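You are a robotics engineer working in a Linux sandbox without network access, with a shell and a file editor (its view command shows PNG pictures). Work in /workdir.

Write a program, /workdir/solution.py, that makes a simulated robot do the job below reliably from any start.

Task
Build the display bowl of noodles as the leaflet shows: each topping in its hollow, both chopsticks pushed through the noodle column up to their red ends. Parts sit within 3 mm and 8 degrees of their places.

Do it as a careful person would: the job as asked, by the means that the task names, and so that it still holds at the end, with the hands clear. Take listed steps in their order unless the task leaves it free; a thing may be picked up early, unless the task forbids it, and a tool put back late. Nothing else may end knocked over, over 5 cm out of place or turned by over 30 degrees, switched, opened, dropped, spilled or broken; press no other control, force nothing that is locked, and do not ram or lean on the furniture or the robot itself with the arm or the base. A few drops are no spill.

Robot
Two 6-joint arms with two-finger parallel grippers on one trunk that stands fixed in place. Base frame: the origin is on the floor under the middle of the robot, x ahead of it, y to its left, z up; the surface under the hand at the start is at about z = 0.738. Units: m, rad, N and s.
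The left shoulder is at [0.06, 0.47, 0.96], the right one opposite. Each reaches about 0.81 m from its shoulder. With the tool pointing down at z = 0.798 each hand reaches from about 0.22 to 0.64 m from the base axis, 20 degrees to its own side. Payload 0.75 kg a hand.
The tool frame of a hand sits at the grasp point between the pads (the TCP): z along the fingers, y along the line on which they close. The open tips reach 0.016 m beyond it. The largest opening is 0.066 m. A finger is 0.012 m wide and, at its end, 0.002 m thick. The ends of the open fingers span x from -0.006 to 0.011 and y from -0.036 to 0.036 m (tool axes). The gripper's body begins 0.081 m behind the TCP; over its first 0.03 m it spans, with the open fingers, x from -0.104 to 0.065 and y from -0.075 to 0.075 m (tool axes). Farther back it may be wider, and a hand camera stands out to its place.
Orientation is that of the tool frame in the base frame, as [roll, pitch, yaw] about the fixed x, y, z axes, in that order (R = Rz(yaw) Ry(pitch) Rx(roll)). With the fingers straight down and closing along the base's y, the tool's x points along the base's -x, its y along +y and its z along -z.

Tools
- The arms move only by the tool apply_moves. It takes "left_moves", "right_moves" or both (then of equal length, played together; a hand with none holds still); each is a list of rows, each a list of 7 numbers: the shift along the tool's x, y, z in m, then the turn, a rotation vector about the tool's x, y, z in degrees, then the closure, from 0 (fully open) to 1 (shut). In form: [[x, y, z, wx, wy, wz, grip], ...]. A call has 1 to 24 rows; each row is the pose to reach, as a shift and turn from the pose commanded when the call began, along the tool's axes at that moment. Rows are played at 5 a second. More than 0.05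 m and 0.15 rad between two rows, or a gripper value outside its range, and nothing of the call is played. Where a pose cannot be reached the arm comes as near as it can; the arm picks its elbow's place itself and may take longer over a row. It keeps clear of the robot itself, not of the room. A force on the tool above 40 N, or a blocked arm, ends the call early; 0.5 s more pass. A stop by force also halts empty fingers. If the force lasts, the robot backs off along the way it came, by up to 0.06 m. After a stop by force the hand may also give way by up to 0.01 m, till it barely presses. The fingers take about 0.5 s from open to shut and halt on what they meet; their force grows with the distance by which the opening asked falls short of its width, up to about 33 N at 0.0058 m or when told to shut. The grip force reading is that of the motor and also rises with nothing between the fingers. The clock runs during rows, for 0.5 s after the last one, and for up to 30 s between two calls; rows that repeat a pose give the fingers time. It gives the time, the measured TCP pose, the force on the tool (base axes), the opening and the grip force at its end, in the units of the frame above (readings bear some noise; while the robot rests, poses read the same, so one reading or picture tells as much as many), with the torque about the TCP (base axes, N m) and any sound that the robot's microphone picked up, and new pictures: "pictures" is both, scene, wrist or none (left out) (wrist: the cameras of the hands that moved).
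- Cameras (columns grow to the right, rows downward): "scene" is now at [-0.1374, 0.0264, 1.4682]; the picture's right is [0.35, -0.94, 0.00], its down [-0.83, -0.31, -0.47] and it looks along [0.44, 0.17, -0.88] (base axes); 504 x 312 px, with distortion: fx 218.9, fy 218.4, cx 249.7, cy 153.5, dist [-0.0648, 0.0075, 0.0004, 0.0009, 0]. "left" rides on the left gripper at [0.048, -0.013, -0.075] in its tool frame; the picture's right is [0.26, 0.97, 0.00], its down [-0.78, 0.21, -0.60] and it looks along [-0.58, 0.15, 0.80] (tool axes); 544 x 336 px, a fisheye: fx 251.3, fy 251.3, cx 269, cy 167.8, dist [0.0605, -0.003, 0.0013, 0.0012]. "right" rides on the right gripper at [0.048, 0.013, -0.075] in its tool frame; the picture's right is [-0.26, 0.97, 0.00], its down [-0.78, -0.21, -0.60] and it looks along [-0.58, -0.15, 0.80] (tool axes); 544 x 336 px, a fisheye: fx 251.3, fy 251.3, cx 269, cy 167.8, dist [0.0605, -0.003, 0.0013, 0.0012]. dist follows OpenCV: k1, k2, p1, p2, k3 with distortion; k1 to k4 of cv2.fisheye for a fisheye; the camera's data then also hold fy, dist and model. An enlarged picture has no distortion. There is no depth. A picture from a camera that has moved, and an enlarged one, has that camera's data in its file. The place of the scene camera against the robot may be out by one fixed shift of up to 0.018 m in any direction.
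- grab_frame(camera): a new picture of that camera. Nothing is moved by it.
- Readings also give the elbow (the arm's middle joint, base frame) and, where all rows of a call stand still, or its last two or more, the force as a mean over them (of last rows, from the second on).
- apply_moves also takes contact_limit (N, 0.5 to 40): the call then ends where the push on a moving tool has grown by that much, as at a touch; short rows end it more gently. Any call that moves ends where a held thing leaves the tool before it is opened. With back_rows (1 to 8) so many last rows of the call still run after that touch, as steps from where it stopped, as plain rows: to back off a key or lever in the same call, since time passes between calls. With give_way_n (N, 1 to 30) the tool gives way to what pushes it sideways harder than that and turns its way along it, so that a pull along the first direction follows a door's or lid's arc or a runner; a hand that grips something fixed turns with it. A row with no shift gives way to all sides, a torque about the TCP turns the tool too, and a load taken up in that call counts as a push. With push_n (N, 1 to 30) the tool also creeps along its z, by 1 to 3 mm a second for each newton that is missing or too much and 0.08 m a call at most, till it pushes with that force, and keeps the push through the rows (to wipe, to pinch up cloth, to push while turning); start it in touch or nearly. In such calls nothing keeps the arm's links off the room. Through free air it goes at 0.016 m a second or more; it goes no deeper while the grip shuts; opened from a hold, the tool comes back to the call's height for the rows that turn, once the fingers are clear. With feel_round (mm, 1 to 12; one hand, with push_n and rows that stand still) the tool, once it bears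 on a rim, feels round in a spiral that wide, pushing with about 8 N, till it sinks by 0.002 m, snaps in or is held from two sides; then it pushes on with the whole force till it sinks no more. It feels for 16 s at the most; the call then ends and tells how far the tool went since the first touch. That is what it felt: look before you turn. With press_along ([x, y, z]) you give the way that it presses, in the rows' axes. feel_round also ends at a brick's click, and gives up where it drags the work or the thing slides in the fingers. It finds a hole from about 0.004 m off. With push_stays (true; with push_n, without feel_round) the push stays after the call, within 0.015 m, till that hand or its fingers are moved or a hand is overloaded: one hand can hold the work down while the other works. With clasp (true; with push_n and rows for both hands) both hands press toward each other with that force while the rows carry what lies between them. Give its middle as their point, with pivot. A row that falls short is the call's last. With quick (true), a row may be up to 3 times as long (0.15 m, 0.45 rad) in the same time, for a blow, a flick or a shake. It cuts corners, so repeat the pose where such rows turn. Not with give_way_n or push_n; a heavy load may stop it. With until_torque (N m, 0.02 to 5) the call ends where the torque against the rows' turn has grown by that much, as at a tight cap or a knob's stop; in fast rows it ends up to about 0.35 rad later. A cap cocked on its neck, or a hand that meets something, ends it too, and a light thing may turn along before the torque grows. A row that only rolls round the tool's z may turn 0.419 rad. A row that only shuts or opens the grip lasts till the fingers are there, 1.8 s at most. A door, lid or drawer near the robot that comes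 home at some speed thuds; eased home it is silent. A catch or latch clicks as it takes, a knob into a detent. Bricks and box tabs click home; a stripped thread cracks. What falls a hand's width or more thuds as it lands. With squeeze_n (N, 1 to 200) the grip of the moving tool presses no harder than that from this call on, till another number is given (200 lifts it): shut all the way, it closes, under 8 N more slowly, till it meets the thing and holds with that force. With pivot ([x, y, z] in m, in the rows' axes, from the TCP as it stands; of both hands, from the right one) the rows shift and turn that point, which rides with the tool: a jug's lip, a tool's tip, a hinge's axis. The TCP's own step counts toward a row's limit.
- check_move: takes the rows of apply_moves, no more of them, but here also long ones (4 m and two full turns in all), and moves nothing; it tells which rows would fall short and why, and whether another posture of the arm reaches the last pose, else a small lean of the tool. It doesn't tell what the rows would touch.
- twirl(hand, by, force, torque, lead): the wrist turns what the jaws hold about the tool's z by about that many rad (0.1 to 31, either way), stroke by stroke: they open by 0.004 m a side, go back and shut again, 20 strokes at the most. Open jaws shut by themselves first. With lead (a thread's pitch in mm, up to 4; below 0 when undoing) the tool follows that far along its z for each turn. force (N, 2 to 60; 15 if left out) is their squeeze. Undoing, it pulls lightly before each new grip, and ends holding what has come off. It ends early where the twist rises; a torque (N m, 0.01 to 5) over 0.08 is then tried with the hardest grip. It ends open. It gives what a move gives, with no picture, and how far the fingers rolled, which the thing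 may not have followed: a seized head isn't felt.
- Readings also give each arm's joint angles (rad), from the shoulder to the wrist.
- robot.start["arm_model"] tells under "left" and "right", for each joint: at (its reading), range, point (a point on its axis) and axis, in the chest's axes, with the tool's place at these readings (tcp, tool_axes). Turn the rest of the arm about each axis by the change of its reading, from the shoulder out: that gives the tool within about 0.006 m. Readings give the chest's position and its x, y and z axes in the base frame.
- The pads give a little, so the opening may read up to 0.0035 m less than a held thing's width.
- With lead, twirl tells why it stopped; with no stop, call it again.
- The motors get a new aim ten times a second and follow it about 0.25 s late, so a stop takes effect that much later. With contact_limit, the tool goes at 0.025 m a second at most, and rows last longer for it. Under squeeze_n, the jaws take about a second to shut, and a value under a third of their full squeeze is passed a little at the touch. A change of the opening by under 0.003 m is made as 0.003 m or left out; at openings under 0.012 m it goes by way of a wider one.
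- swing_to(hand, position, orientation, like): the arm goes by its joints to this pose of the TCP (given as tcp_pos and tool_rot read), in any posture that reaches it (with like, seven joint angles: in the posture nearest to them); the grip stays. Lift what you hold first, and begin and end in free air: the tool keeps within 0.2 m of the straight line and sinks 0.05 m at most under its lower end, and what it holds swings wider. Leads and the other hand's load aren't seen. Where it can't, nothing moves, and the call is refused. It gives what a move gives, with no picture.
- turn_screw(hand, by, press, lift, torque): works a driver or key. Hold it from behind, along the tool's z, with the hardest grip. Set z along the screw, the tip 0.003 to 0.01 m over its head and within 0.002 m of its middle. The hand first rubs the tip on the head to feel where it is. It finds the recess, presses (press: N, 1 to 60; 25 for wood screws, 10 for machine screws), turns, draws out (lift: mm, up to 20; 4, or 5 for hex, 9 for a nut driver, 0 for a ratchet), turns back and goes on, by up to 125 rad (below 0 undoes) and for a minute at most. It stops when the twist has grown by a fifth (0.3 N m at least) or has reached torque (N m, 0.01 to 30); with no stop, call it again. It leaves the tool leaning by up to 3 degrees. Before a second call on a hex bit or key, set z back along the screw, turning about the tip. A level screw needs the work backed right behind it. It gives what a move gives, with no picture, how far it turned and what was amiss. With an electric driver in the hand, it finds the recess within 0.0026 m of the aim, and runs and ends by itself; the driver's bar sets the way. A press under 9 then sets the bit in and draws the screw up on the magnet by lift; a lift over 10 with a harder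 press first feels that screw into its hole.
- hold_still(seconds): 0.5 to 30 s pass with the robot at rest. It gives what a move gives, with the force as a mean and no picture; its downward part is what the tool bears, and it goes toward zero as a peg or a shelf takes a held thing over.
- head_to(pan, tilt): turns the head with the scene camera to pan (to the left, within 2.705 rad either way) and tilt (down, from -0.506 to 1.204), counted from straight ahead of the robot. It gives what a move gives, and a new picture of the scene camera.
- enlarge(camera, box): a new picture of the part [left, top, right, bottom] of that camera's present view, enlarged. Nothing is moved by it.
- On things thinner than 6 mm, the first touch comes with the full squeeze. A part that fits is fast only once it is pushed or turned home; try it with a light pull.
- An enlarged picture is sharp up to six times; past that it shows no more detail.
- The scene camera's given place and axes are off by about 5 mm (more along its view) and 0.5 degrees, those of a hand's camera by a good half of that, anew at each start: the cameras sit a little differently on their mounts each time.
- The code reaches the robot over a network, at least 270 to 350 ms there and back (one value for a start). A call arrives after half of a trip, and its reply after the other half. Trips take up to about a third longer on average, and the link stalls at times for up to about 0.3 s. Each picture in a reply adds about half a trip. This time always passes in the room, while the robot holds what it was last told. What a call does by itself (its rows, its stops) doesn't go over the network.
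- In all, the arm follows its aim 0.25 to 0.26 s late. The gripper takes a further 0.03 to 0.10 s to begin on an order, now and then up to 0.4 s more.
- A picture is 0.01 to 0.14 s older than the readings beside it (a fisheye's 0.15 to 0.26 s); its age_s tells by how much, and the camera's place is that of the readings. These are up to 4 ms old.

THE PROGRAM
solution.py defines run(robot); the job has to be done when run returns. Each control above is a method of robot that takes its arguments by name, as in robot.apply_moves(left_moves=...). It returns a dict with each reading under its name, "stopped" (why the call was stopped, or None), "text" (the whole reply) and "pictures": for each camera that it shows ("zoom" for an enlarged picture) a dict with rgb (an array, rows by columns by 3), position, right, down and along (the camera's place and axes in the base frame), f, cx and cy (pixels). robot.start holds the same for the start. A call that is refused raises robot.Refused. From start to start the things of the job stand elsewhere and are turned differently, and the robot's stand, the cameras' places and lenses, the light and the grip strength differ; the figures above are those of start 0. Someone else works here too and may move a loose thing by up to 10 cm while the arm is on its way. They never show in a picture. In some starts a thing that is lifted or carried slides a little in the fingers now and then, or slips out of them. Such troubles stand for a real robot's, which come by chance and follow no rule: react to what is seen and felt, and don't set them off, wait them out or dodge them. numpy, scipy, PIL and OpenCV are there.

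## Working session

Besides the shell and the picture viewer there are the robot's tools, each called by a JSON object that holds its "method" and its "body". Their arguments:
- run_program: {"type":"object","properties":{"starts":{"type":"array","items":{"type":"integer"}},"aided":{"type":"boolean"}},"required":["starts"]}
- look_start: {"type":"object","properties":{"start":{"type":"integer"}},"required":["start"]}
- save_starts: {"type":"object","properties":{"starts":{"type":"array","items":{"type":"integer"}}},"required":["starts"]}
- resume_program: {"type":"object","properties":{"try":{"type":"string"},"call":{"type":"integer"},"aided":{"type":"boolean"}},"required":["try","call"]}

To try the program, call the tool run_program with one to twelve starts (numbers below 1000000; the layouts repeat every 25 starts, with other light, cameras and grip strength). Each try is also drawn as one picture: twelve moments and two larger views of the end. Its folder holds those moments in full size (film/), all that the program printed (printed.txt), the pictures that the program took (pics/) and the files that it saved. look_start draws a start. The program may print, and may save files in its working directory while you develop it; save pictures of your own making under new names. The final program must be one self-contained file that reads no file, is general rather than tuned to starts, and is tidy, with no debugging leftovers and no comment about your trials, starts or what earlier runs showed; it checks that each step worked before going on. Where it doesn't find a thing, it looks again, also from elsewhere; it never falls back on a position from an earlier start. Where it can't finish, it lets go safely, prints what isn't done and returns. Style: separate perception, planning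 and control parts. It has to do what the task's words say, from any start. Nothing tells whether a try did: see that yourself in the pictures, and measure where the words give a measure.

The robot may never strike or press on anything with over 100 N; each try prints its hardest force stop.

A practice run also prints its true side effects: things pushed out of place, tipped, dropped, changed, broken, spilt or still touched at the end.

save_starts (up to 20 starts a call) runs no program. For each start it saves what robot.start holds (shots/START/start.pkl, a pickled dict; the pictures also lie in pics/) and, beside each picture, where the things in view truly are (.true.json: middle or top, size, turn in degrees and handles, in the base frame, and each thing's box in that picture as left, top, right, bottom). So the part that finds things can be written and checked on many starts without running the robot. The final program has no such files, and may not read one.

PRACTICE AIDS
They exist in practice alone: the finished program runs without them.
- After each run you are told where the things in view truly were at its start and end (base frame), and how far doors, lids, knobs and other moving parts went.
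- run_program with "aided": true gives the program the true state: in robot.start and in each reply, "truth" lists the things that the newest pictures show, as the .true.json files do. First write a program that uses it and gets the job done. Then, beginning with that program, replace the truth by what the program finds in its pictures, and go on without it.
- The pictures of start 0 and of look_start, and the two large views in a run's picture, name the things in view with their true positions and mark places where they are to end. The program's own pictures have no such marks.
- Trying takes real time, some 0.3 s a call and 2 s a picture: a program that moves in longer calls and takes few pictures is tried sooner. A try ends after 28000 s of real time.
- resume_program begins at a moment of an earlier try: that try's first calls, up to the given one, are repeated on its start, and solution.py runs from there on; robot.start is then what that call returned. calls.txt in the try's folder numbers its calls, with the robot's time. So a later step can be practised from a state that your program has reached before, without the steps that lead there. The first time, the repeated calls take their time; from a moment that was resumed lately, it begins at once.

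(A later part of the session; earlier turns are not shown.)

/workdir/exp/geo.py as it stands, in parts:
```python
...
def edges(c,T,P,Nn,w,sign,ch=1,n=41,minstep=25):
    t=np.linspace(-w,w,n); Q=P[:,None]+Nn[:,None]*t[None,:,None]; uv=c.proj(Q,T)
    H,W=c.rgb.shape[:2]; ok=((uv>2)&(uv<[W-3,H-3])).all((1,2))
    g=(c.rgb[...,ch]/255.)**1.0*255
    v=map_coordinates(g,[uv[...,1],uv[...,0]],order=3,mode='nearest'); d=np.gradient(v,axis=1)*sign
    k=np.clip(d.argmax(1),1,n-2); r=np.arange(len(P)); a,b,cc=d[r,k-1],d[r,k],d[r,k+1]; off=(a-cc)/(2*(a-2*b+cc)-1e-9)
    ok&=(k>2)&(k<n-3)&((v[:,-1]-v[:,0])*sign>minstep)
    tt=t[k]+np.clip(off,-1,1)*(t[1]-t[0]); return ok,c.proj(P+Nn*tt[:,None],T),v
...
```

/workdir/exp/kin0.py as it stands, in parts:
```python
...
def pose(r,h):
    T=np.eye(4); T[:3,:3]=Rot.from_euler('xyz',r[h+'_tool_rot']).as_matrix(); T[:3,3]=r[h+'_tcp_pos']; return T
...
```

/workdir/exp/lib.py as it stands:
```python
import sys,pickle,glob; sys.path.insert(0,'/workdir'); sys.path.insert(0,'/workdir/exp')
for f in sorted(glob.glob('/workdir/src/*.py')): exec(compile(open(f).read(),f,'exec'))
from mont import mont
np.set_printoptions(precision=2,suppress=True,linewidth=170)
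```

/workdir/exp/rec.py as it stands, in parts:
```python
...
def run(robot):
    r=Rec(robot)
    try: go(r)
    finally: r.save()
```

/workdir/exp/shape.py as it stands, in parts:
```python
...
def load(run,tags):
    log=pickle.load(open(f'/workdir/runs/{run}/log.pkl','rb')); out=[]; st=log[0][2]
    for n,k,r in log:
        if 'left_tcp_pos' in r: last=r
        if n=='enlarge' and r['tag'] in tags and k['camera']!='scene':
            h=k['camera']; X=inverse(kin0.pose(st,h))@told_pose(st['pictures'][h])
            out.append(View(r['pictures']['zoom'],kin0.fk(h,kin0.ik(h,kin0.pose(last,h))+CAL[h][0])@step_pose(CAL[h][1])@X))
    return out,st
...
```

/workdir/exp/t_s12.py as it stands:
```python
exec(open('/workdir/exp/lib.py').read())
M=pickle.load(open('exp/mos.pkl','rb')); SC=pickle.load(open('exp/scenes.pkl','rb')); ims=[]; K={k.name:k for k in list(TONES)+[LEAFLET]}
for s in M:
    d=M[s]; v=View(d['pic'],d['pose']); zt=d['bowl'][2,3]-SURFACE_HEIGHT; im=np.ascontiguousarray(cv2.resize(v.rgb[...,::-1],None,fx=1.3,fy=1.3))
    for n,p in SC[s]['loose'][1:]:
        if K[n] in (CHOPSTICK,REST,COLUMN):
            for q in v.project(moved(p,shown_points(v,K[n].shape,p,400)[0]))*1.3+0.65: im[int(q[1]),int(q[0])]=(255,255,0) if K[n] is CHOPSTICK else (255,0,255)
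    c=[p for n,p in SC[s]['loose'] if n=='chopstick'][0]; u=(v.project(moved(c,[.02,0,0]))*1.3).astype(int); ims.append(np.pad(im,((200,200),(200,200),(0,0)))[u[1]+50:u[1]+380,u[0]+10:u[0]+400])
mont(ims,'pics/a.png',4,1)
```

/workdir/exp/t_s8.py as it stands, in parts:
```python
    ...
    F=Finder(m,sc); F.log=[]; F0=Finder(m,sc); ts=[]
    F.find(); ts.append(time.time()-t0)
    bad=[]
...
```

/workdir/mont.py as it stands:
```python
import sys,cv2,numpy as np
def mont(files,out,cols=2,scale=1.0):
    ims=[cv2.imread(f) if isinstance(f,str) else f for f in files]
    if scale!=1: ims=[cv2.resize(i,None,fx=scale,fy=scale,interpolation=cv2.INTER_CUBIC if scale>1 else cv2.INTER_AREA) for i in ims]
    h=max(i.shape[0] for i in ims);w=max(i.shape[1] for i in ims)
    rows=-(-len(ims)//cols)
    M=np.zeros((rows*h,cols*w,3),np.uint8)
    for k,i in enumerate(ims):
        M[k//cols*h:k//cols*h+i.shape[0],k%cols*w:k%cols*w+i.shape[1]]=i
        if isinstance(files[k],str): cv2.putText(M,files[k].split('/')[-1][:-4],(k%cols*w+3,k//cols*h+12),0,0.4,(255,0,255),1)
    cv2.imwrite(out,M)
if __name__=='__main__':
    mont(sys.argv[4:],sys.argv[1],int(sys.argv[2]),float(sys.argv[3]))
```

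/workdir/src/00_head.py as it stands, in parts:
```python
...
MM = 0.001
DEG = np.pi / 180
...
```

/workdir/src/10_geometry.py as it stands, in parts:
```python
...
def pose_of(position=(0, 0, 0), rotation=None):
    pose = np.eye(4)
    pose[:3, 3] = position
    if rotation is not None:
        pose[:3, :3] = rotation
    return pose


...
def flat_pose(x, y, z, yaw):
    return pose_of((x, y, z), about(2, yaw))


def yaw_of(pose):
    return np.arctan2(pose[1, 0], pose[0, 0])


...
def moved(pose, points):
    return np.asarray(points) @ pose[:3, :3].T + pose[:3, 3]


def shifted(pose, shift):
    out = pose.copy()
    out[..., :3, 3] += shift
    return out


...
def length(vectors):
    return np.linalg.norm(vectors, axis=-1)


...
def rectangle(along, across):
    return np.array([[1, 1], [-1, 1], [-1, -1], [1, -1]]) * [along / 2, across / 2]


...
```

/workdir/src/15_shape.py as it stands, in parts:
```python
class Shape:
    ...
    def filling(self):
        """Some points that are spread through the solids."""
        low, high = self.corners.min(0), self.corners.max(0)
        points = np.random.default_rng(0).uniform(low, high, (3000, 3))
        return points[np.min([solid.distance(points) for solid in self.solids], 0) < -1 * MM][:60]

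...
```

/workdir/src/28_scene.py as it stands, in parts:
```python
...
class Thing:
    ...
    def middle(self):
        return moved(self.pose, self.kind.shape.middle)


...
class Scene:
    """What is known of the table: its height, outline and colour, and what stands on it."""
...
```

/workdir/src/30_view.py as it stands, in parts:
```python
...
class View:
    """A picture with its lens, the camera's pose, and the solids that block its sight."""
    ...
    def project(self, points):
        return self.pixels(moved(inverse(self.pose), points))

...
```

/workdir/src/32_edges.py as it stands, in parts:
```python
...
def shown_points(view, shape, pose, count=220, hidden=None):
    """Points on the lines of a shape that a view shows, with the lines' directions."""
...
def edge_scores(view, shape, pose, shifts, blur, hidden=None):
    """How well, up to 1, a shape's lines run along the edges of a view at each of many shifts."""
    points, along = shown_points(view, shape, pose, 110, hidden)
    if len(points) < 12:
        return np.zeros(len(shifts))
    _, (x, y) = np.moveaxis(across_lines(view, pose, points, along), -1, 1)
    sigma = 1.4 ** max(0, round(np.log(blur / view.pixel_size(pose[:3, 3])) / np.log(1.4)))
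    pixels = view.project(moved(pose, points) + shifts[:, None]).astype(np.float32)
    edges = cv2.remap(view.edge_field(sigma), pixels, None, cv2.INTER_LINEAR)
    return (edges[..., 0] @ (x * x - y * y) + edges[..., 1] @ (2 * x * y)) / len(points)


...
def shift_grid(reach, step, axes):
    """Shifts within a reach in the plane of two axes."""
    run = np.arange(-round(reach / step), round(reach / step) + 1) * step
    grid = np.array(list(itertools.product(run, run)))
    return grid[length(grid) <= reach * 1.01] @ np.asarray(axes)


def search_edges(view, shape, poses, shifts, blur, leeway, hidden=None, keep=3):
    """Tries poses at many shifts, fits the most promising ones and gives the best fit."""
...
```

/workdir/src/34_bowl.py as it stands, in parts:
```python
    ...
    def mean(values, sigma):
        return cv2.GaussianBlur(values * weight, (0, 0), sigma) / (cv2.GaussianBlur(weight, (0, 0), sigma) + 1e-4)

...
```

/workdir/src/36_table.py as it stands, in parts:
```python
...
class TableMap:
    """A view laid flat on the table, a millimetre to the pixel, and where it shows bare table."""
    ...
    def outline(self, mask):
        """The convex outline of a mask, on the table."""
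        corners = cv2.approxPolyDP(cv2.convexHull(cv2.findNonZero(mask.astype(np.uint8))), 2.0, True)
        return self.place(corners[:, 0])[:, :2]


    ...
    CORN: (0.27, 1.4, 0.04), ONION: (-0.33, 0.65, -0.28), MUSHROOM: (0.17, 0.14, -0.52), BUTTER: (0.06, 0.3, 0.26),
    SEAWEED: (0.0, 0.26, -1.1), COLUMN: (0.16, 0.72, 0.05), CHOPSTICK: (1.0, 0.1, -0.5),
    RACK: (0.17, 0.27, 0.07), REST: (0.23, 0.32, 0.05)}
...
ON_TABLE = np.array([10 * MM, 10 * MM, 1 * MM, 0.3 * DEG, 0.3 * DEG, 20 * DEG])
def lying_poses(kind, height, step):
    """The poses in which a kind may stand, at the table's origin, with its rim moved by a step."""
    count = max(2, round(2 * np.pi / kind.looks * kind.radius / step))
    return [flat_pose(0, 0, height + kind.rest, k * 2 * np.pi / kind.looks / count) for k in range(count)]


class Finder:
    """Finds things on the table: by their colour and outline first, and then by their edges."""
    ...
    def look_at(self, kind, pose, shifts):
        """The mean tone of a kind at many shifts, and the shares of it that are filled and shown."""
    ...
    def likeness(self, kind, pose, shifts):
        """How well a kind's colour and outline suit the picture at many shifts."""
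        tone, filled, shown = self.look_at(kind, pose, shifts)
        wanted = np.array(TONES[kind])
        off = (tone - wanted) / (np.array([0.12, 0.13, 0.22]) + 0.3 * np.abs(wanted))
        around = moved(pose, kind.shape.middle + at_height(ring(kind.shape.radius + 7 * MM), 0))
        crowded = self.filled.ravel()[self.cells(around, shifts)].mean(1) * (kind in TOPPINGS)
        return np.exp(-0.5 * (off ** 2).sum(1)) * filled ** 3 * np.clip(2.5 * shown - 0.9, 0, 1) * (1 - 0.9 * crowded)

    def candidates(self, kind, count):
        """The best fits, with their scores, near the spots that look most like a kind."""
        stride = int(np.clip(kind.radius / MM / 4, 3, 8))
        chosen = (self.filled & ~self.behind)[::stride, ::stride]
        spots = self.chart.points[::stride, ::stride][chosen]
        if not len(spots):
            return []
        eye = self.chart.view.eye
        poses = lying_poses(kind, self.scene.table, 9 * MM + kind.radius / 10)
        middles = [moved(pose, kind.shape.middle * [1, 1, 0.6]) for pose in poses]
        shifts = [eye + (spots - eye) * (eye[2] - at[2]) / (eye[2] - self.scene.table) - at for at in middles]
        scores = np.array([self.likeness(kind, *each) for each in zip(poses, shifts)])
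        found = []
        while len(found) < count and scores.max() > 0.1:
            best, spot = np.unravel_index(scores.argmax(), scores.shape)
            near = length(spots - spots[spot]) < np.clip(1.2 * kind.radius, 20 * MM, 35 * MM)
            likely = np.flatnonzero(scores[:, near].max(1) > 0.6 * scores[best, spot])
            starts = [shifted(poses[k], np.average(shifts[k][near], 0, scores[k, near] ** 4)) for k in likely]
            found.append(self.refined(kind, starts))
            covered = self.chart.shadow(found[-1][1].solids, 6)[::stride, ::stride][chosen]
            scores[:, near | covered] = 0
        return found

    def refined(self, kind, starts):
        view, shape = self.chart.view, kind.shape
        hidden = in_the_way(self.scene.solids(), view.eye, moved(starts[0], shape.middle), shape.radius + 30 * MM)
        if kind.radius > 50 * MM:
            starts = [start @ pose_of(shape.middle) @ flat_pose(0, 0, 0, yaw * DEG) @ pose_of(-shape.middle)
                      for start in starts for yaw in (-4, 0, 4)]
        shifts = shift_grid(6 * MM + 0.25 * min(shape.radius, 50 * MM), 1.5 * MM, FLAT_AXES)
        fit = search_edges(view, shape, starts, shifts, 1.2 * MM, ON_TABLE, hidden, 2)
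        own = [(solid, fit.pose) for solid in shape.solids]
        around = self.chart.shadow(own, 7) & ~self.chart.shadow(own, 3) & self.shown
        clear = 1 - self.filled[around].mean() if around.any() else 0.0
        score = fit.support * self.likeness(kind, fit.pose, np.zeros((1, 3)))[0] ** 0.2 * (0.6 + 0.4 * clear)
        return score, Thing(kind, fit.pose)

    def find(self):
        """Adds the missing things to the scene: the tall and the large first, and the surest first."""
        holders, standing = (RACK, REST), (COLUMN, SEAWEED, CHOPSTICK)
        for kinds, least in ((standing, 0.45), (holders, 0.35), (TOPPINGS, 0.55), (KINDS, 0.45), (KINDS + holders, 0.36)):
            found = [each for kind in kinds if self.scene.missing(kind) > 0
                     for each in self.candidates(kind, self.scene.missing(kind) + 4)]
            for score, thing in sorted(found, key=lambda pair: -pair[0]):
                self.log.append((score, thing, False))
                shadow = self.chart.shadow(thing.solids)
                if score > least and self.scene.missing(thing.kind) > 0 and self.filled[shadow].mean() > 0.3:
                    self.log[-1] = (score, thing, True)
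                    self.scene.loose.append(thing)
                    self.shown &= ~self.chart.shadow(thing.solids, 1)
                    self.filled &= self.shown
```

View /workdir/pics/a.png

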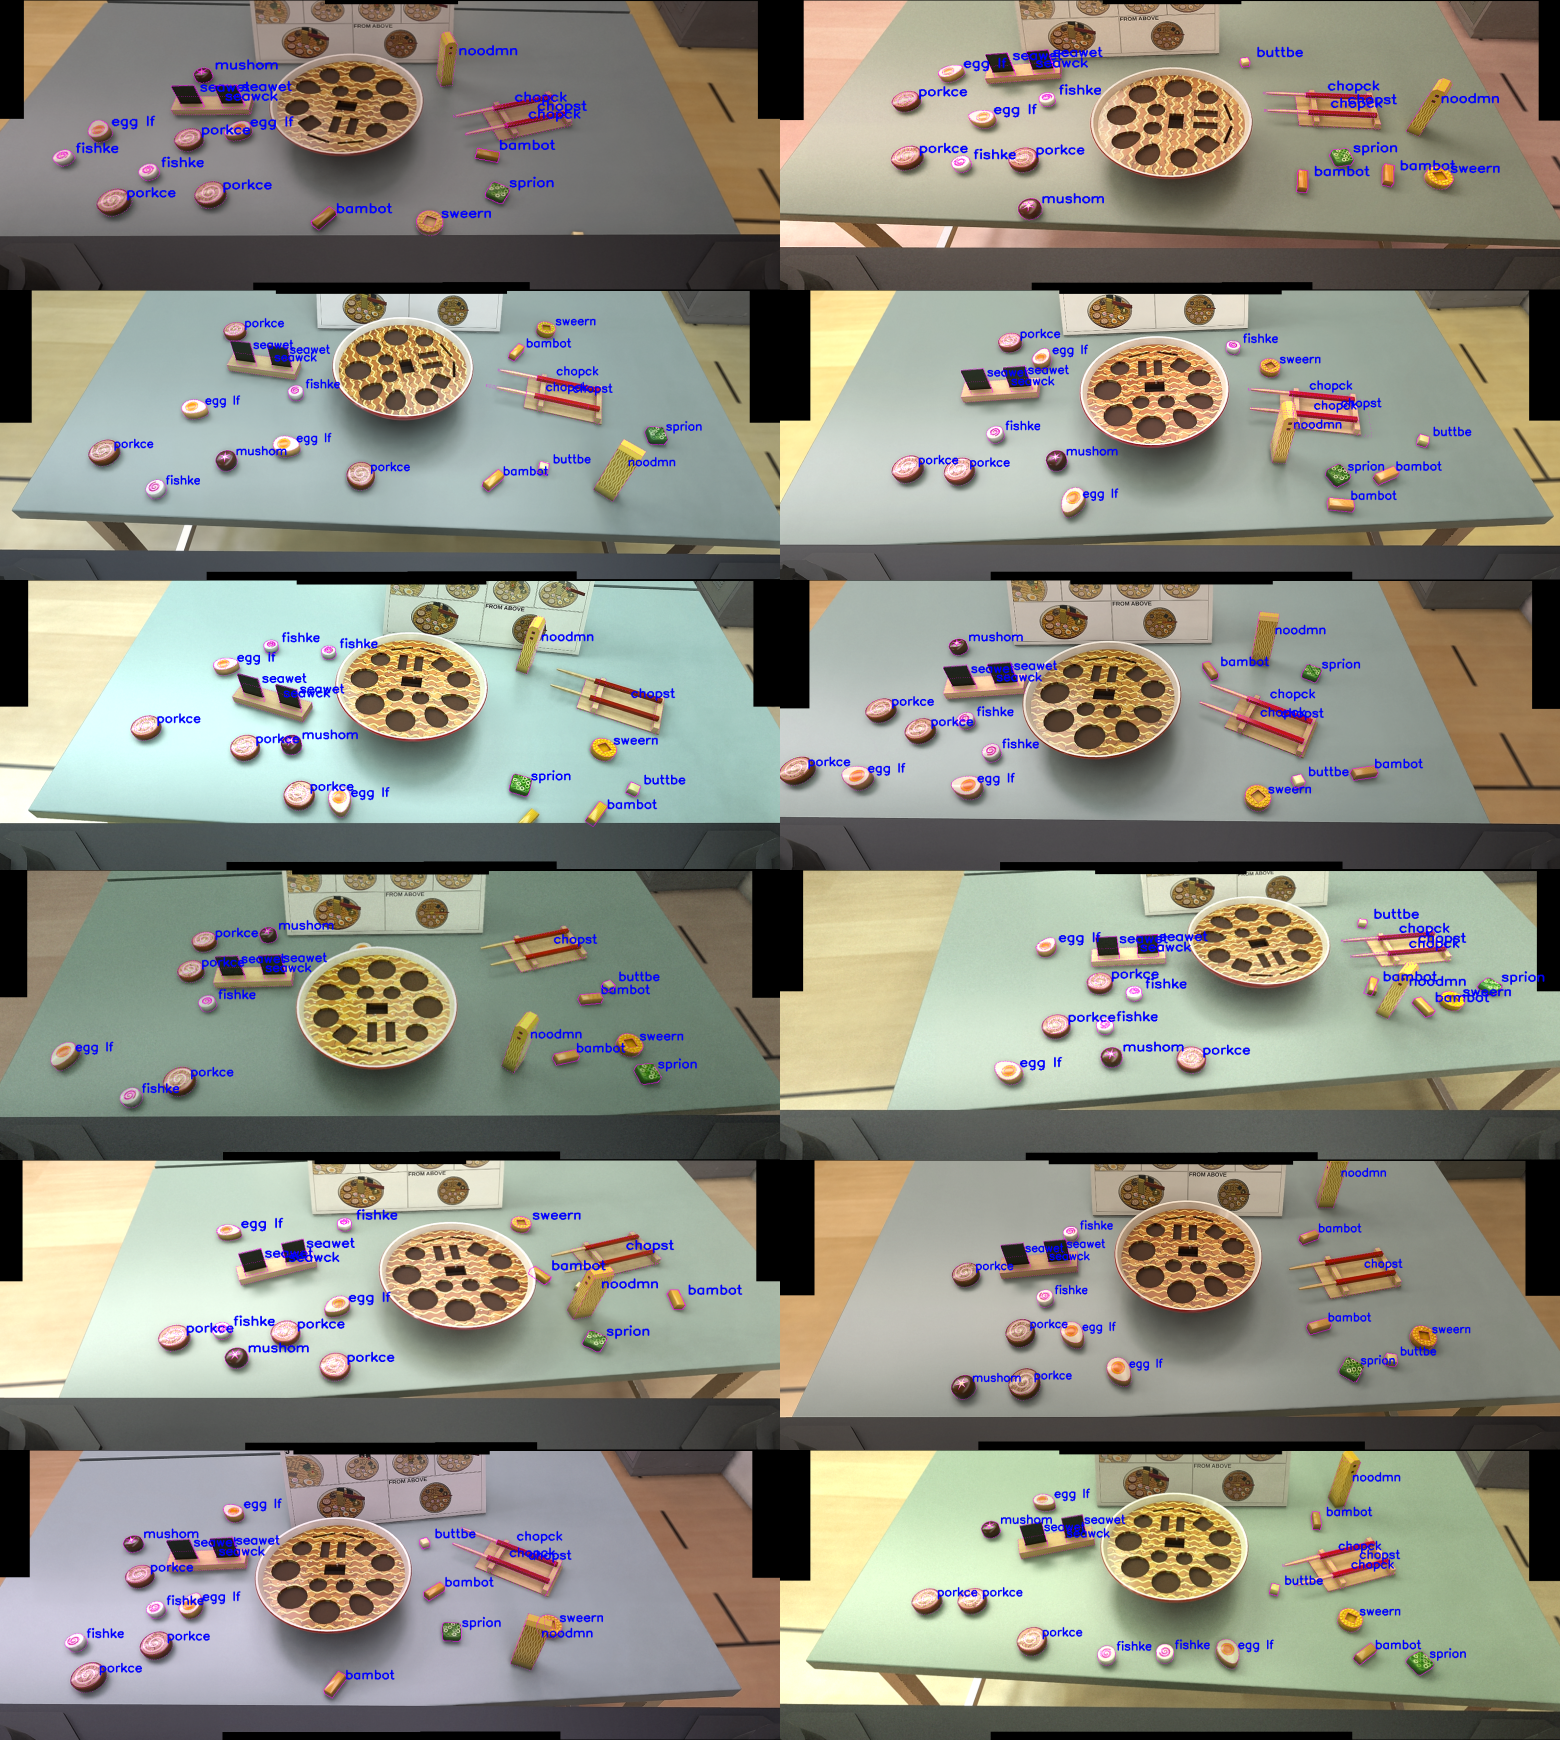

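```bash
cd /workdir && python - <<'E'
p='/workdir/src/36_table.py'; s=open(p).read()
s=s.replace("stride = int(np.clip(kind.radius / MM / 4, 3, 8))","stride = int(np.clip(np.ptp(kind.outline, axis=0).min() / 6, 3, 8))")
s=s.replace("9 * MM + kind.radius / 10)","9 * MM + kind.radius / 20)")
s=s.replace("clear = 1 - self.filled[around].mean() if around.any() else 0.0","clear = 1 - self.filled[around].sum() / (around.sum() + 1) * (kind in TOPPINGS)")
s=s.replace("""            starts = [shifted(poses[k], np.average(shifts[k][near], 0, scores[k, near] ** 4)) for k in likely]""","""            starts = [shifted(poses[k], np.average(shifts[k][near], 0, scores[k, near] ** 8)) for k in likely]""")
s=s.replace("((standing, 0.45), (holders, 0.35)","((standing, 0.5), (holders, 0.45)")
open(p,'w').write(s)
E
python exp/t_s8.py | head -24; python exp/t_s12.py
```

```text
0 [8.3] missing ['butter cube'] bad [('butter cube', [0.213, -0.284], 1000)]
   acc   | rej buttbe0.33
2 [8.3] missing [] bad []
   acc noodmn0.53  | rej 
3 [8.] missing [] bad [('pork slice', [0.403, 0.542], 7), ('fish cake', [0.328, 0.422], 5)]
   acc chopst0.53  | rej 
4 [8.4] missing [] bad []
   acc chopst0.52  | rej 
5 [8.8] missing ['chopstick', 'chopstick rest'] bad [('bamboo shoot', [0.223, -0.214], 113)]
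   acc bambot0.53 chopck0.48 bambot0.45  | rej chopck0.48 chopck0.47 chopck0.43 chopck0.36 chopck0.35 chopck0.31 chopst0.41 chopck0.32
8 [7.7] missing [] bad []
   acc   | rej 
11 [7.8] missing ['egg half', 'chopstick'] bad [('egg half', [0.591, 0.073], 562)]
   acc chopst0.54  | rej egg lf0.59 egg lf0.58 egg lf0.57
13 [8.2] missing [] bad []
   acc buttbe0.53  | rej 
15 [9.4] missing ['butter cube', 'chopstick'] bad [('butter cube', [0.461, -0.357], 1000)]
   acc chopck0.45 chopst0.50  | rej chopck0.45 chopck0.44 chopck0.44 chopck0.41 chopck0.33 chopck0.45 chopck0.44 chopck0.41 chopck0.33 chopck0.45 chopck0.44
16 [7.6] missing ['chopstick'] bad []
   acc chopst0.52  | rej 
17 [6.9] missing [] bad []
   acc sweern0.50  | rej 
18 [7.7] missing [] bad []
   acc noodmn0.50  | rej Traceback (most recent call last):
  File "/workdir/exp/t_s12.py", line 8, in <module>
    c=[p for n,p in SC[s]['loose'] if n=='chopstick'][0]; u=(v.project(moved(c,[.02,0,0]))*1.3).astype(int); ims.append(np.pad(im,((200,200),(200,200),(0,0)))[u[1]+50:u[1]+380,u[0]+10:u[0]+400])
      ~~~~~~~~~~~~~~~~~~~~~~~~~~~~~~~~~~~~~~~~~~~~~~~^^^
IndexError: list index out of range
```

```bash
cd /workdir && cat > exp/t_s13.py <<'E'
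exec(open('/workdir/exp/lib.py').read())
M=pickle.load(open('exp/mos.pkl','rb')); SC=pickle.load(open('exp/scenes.pkl','rb')); ims=[]; K={k.name:k for k in list(TONES)+[LEAFLET]}
for s in (5,11,15,16,8,18):
    d=M[s]; v=View(d['pic'],d['pose']); zt=d['bowl'][2,3]-SURFACE_HEIGHT; m=TableMap(v,zt,rectangle(0.3,0.7)+[0.47,d['bowl'][1,3]])
    sc=Scene(zt,d['bowl'],m.outline(m.bare),m.tone,[Thing(K[n],p) for n,p in SC[s]['loose'][:1]]); F=Finder(m,sc)
    C=F.candidates(CHOPSTICK,4); print(s,[(round(a,2),x.middle[:2],round(yaw_of(x.pose)/DEG),F.look_at(CHOPSTICK,x.pose,np.zeros((1,3)))[0][0]) for a,x in C])
    im=np.ascontiguousarray(cv2.resize(v.rgb[...,::-1],None,fx=1.3,fy=1.3))
    for a,x in C+F.candidates(REST,1):
        for q in v.project(moved(x.pose,shown_points(v,x.kind.shape,x.pose,400)[0]))*1.3+0.65: im[int(q[1]),int(q[0])]=(255,255,0) if x.kind is CHOPSTICK else (255,0,255)
    u=(v.project(x.middle)*1.3).astype(int); ims.append(np.pad(im,((200,200),(200,200),(0,0)))[u[1]+80:u[1]+320,u[0]-20:u[0]+400])
mont(ims,'pics/a.png',3,1.2)
E
python exp/t_s13.py
```

```text
5 [(np.float64(0.47), array([ 0.51, -0.42]), -117, array([ 0.74,  0.46, -0.65])), (np.float64(0.36), array([ 0.43, -0.47]), 63, array([ 0.71,  0.32, -0.62])), (np.float64(0.48), array([ 0.47, -0.38]), -117, array([ 0.6 ,  0.34, -0.5 ])), (np.float64(0.35), array([ 0.47, -0.5 ]), 63, array([ 0.68,  0.33, -0.63]))]
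11 [(np.float64(0.07), array([ 0.62, -0.27]), -74, array([ 0.95,  0.88, -0.31]))]
15 [(np.float64(0.44), array([ 0.57, -0.41]), -73, array([ 0.9 ,  0.5 , -0.57])), (np.float64(0.45), array([ 0.52, -0.43]), -73, array([ 0.87,  0.49, -0.51])), (np.float64(0.44), array([ 0.52, -0.42]), -73, array([ 0.82,  0.46, -0.48])), (np.float64(0.41), array([ 0.56, -0.38]), -73, array([ 0.71,  0.38, -0.44]))]
16 [(np.float64(0.24), array([ 0.54, -0.41]), 102, array([ 1.1 ,  0.53, -0.55])), (np.float64(0.15), array([ 0.52, -0.34]), -78, array([ 1.14,  0.75, -0.53])), (np.float64(0.3), array([ 0.48, -0.36]), -78, array([ 0.99,  0.57, -0.47]))]
8 [(np.float64(0.8), array([ 0.41, -0.15]), -117, array([ 1.13,  0.05, -0.43])), (np.float64(0.81), array([ 0.46, -0.17]), -117, array([ 1.16,  0.06, -0.44])), (np.float64(0.35), array([ 0.37, -0.24]), 63, array([ 0.97, -0.  , -0.41])), (np.float64(0.39), array([ 0.42, -0.26]), 63, array([ 1.07,  0.  , -0.46]))]
18 [(np.float64(0.8), array([ 0.53, -0.31]), -72, array([ 1.14,  0.18, -0.5 ])), (np.float64(0.78), array([ 0.48, -0.33]), -72, array([ 1.16,  0.2 , -0.48])), (np.float64(0.53), array([ 0.47, -0.3 ]), -72, array([ 0.93,  0.21, -0.36])), (np.float64(0.4), array([ 0.56, -0.4 ]), 108, array([ 1.06,  0.11, -0.5 ]))]
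```

```bash
cd /workdir && python - <<'E'
p='/workdir/src/36_table.py'; s=open(p).read()
s=s.replace("off = (tone - wanted) / (np.array([0.12, 0.13, 0.22]) + 0.3 * np.abs(wanted))","off = (tone - wanted) / (np.array([0.1, 0.11, 0.22]) + np.array([0.2, 0.35, 0.1]) * length(wanted))")
s=s.replace("CHOPSTICK: (1.0, 0.1, -0.5)","CHOPSTICK: (1.1, 0.35, -0.5)")
open(p,'w').write(s)
E
python exp/t_s8.py | head -24; python exp/t_s12.py
```

```text
0 [7.7] missing ['butter cube'] bad [('butter cube', [0.213, -0.284], 1000)]
   acc   | rej buttbe0.34 buttbe0.33
2 [8.1] missing [] bad []
   acc noodmn0.54  | rej 
3 [7.8] missing [] bad [('pork slice', [0.403, 0.542], 7), ('fish cake', [0.328, 0.422], 5)]
   acc chopst0.53  | rej 
4 [8.1] missing [] bad []
   acc chopst0.52  | rej 
5 [6.6] missing ['bamboo shoot'] bad [('bamboo shoot', [0.223, -0.214], 113)]
   acc bambot0.55  | rej bambot0.55 bambot0.33 bambot0.31 bambot0.31 bambot0.31
8 [8.] missing [] bad []
   acc   | rej 
11 [8.] missing ['egg half'] bad [('egg half', [0.591, 0.073], 562)]
   acc   | rej egg lf0.59 egg lf0.58 egg lf0.57
13 [10.6] missing [] bad []
   acc buttbe0.53 noodmn0.49 chopst0.54  | rej 
15 [7.5] missing ['butter cube'] bad [('butter cube', [0.461, -0.357], 1000)]
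   acc chopst0.55  | rej buttbe0.42
16 [7.7] missing [] bad []
   acc   | rej 
17 [7.3] missing [] bad []
   acc sweern0.55  | rej 
18 [7.7] missing [] bad []
   acc noodmn0.53  | rej 
```

View /workdir/pics/a.png

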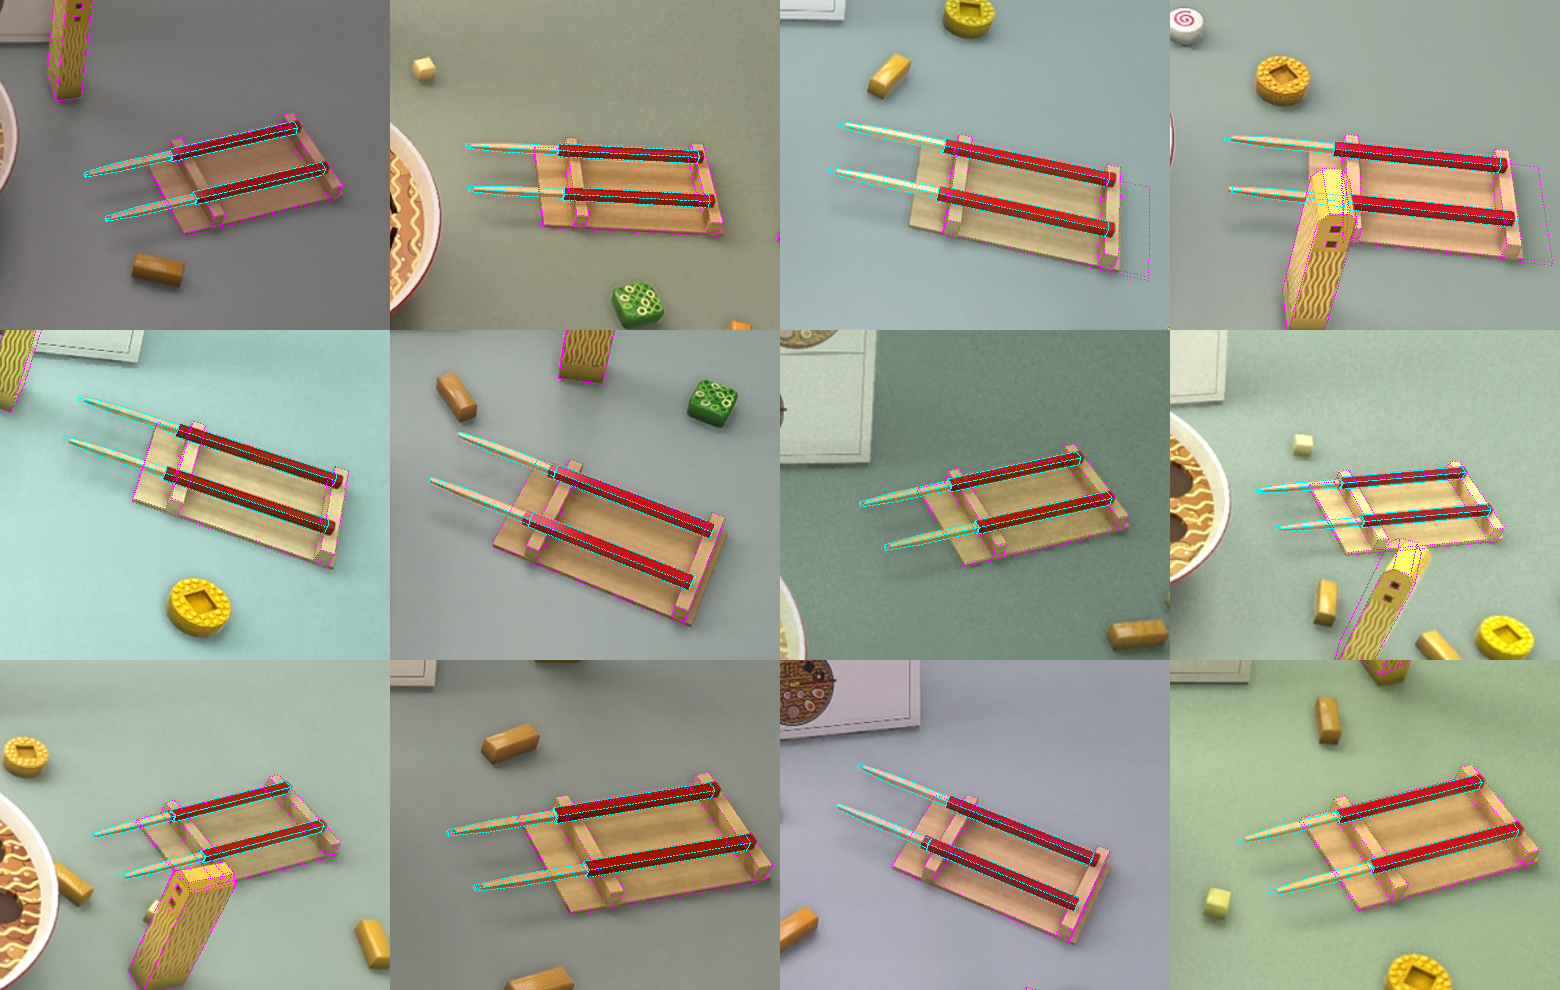

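```bash
cd /workdir && python - <<'E'
p='/workdir/src/32_edges.py'; s=open(p).read()
s=s.replace("""    return (edges[..., 0] @ (x * x - y * y) + edges[..., 1] @ (2 * x * y)) / len(points)
""","""    weight = ((np.outer(x, x) + np.outer(y, y)) ** 16).sum(1) ** -0.6
    return (edges[..., 0] @ (weight * (x * x - y * y)) + edges[..., 1] @ (weight * 2 * x * y)) / weight.sum()
""").replace("shown_points(view, shape, pose, 110, hidden)","shown_points(view, shape, pose, 110 if shape.radius < 50 * MM else 220, hidden)")
s=s.replace('''    """How well, up to 1, a shape's lines run along the edges of a view at each of many shifts."""''','''    """How well, up to 1, a shape's lines run along the edges of a view at each of many shifts.

    Lines that run in a rare direction count for more.
    """''')
open(p,'w').write(s)
p='/workdir/src/36_table.py'; s=open(p).read()
s=s.replace("""        if kind.radius > 50 * MM:
            starts = [start @ pose_of(shape.middle) @ flat_pose(0, 0, 0, yaw * DEG) @ pose_of(-shape.middle)
                      for start in starts for yaw in (-4, 0, 4)]
""","""        if kind not in TOPPINGS:
            turns = [flat_pose(0, 0, 0, k * (3.3 * MM / kind.radius + 0.017)) for k in (-1, 0, 1)]
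            starts = [start @ pose_of(shape.middle) @ each @ pose_of(-shape.middle) for start in starts for each in turns]
""").replace("1.2 * MM, ON_TABLE, hidden, 2)","1.2 * MM, ON_TABLE, hidden, 2 if kind in TOPPINGS else 3)").replace("> 0.6 * scores[best, spot]","> 0.45 * scores[best, spot]")
open(p,'w').write(s)
E
python exp/t_s8.py | head -24; python exp/t_s12.py
```

```text
0 [14.2] missing ['butter cube'] bad [('butter cube', [0.213, -0.284], 1000)]
   acc chopst0.55  | rej buttbe0.34 buttbe0.32
2 [15.7] missing [] bad []
   acc fishke0.55  | rej 
3 [13.1] missing [] bad [('pork slice', [0.403, 0.542], 7), ('fish cake', [0.328, 0.422], 6)]
   acc   | rej 
4 [15.9] missing [] bad []
   acc   | rej 
5 [9.6] missing ['bamboo shoot'] bad [('bamboo shoot', [0.223, -0.214], 113)]
   acc bambot0.52  | rej bambot0.52 bambot0.32
8 [13.4] missing [] bad []
   acc   | rej 
11 [14.1] missing ['egg half'] bad [('egg half', [0.591, 0.073], 562)]
   acc chopst0.54  | rej egg lf0.58 egg lf0.57 egg lf0.55
13 [15.2] missing [] bad []
   acc chopst0.51 buttbe0.52  | rej 
15 [13.2] missing ['butter cube'] bad [('butter cube', [0.461, -0.357], 1000)]
   acc chopst0.51  | rej buttbe0.41
16 [13.] missing [] bad []
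   acc   | rej 
17 [13.5] missing ['chopstick'] bad []
   acc sweern0.55  | rej chopck0.39 chopck0.36 chopck0.32 chopck0.31
18 [15.8] missing [] bad []
   acc noodmn0.45  | rej 
```

View /workdir/pics/a.png

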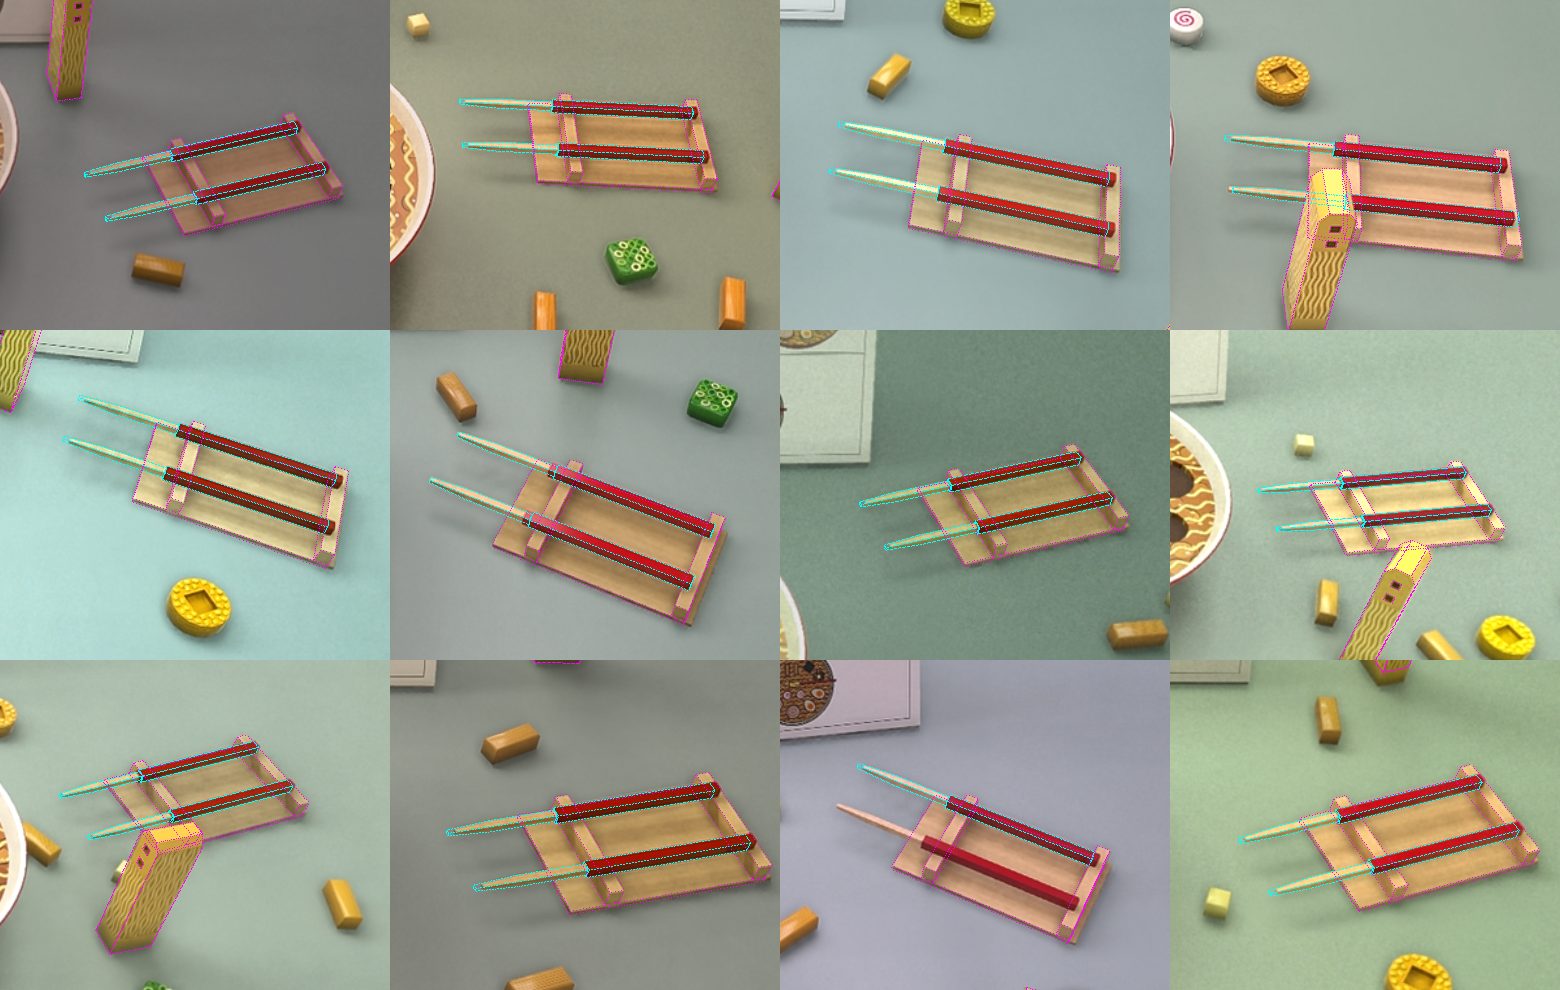

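```bash
cd /workdir && python - <<'E'
p='/workdir/src/36_table.py'; s=open(p).read()
s=s.replace("middles = [moved(pose, kind.shape.middle * [1, 1, 0.6]) for pose in poses]","middles = [moved(pose, kind.shape.filling.mean(0) * [1, 1, 0.6]) for pose in poses]")
s=s.replace("np.clip(1.2 * kind.radius, 20 * MM, 35 * MM)","np.clip(1.2 * kind.radius, 20 * MM, 40 * MM)")
open(p,'w').write(s)
E
python exp/t_s8.py | head -24
```

```text
0 [13.] missing ['butter cube'] bad [('butter cube', [0.213, -0.284], 1000)]
   acc chopst0.55  | rej buttbe0.34 buttbe0.32 buttbe0.32
2 [15.8] missing [] bad []
   acc fishke0.55  | rej 
3 [12.2] missing [] bad [('pork slice', [0.403, 0.542], 7), ('fish cake', [0.328, 0.422], 6)]
   acc   | rej 
4 [15.] missing [] bad []
   acc   | rej 
5 [9.3] missing ['bamboo shoot'] bad [('bamboo shoot', [0.223, -0.214], 113)]
   acc bambot0.52  | rej bambot0.52 bambot0.31
8 [13.3] missing [] bad []
   acc   | rej 
11 [12.8] missing ['egg half'] bad [('egg half', [0.591, 0.073], 562)]
   acc chopst0.55  | rej egg lf0.58 egg lf0.57 egg lf0.56 egg lf0.30
13 [17.] missing [] bad []
   acc chopst0.51 buttbe0.52  | rej 
15 [12.8] missing ['butter cube'] bad [('butter cube', [0.461, -0.357], 1000)]
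   acc chopst0.52  | rej buttbe0.41
16 [12.2] missing [] bad []
   acc   | rej 
17 [11.9] missing ['chopstick'] bad []
   acc sweern0.52  | rej chopck0.32
18 [13.9] missing [] bad []
   acc noodmn0.41  | rej 
```

```bash
cd /workdir && cat > exp/t_s13.py <<'E'
exec(open('/workdir/exp/lib.py').read())
import cProfile,pstats
M=pickle.load(open('exp/mos.pkl','rb')); SC=pickle.load(open('exp/scenes.pkl','rb')); ims=[]; K={k.name:k for k in list(TONES)+[LEAFLET]}
for s in (17,):
    d=M[s]; v=View(d['pic'],d['pose']); zt=d['bowl'][2,3]-SURFACE_HEIGHT; m=TableMap(v,zt,rectangle(0.3,0.7)+[0.47,d['bowl'][1,3]])
    sc=Scene(zt,d['bowl'],m.outline(m.bare),m.tone,[Thing(K[n],p) for n,p in SC[s]['loose'][:1]]); F=Finder(m,sc)
    C=F.candidates(CHOPSTICK,6)
    for a,x in C: print(round(a,2),x.pose[:2,3]*1e3,round(yaw_of(x.pose)/DEG),F.look_at(CHOPSTICK,x.pose,np.zeros((1,3))))
    T=max(C,key=lambda c:c[0])[1].pose
    for dy in (-.05,.05): print(F.likeness(CHOPSTICK,T@pose_of((0,dy,0)),np.zeros((1,3))),F.refined(CHOPSTICK,[T@pose_of((0,dy,0))])[0])
    print([round(yaw_of(p)/DEG) for p in lying_poses(CHOPSTICK,0,9*MM+CHOPSTICK.radius/20)])
    F.log=[]; cProfile.run('F.find()','/tmp/p'); pstats.Stats('/tmp/p').sort_stats('tottime').print_stats(7)
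E
python exp/t_s13.py | grep -v '^$'
```

```text
0.56 [ 569.28 -225.82] -120 (array([[ 1.02, -0.08, -0.53]]), array([1.]), array([1.]))
0.32 [ 521.64 -199.16] -126 (array([[ 0.31,  0.17, -0.15]]), array([1.]), array([1.]))
0.19 [ 452.09 -327.88] 60 (array([[ 0.83, -0.12, -0.49]]), array([0.83]), array([1.]))
0.18 [ 543.53 -198.39] -101 (array([[ 0.41,  0.11, -0.2 ]]), array([0.9]), array([1.]))
[0.68] 0.5421504504673595
[0.] 0.004001831035892577
[0, 7, 14, 22, 29, 36, 43, 50, 58, 65, 72, 79, 86, 94, 101, 108, 115, 122, 130, 137, 144, 151, 158, 166, 173, 180, -173, -166, -158, -151, -144, -137, -130, -122, -115, -108, -101, -94, -86, -79, -72, -65, -58, -50, -43, -36, -29, -22, -14, -7]
Mon Jan  4 05:37:10 2027    /tmp/p
         2780940 function calls in 10.784 seconds
   Ordered by: internal time
   List reduced from 245 to 7 due to restriction <7>
   ncalls  tottime  percall  cumtime  percall filename:lineno(function)
      918    2.261    0.002    5.062    0.006 /workdir/src/32_edges.py:97(edge_scores)
    25287    1.040    0.000    1.447    0.000 /workdir/src/30_view.py:19(pixels)
      994    0.951    0.001    1.022    0.001 /workdir/src/36_table.py:61(cells)
    77678    0.880    0.000    0.880    0.000 {method 'reduce' of 'numpy.ufunc' objects}
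    65253    0.796    0.000    0.803    0.000 /workdir/src/10_geometry.py:58(moved)
      348    0.626    0.002    2.320    0.007 /workdir/src/36_table.py:117(look_at)
      696    0.515    0.001    1.806    0.003 /workdir/src/36_table.py:113(cells)
```

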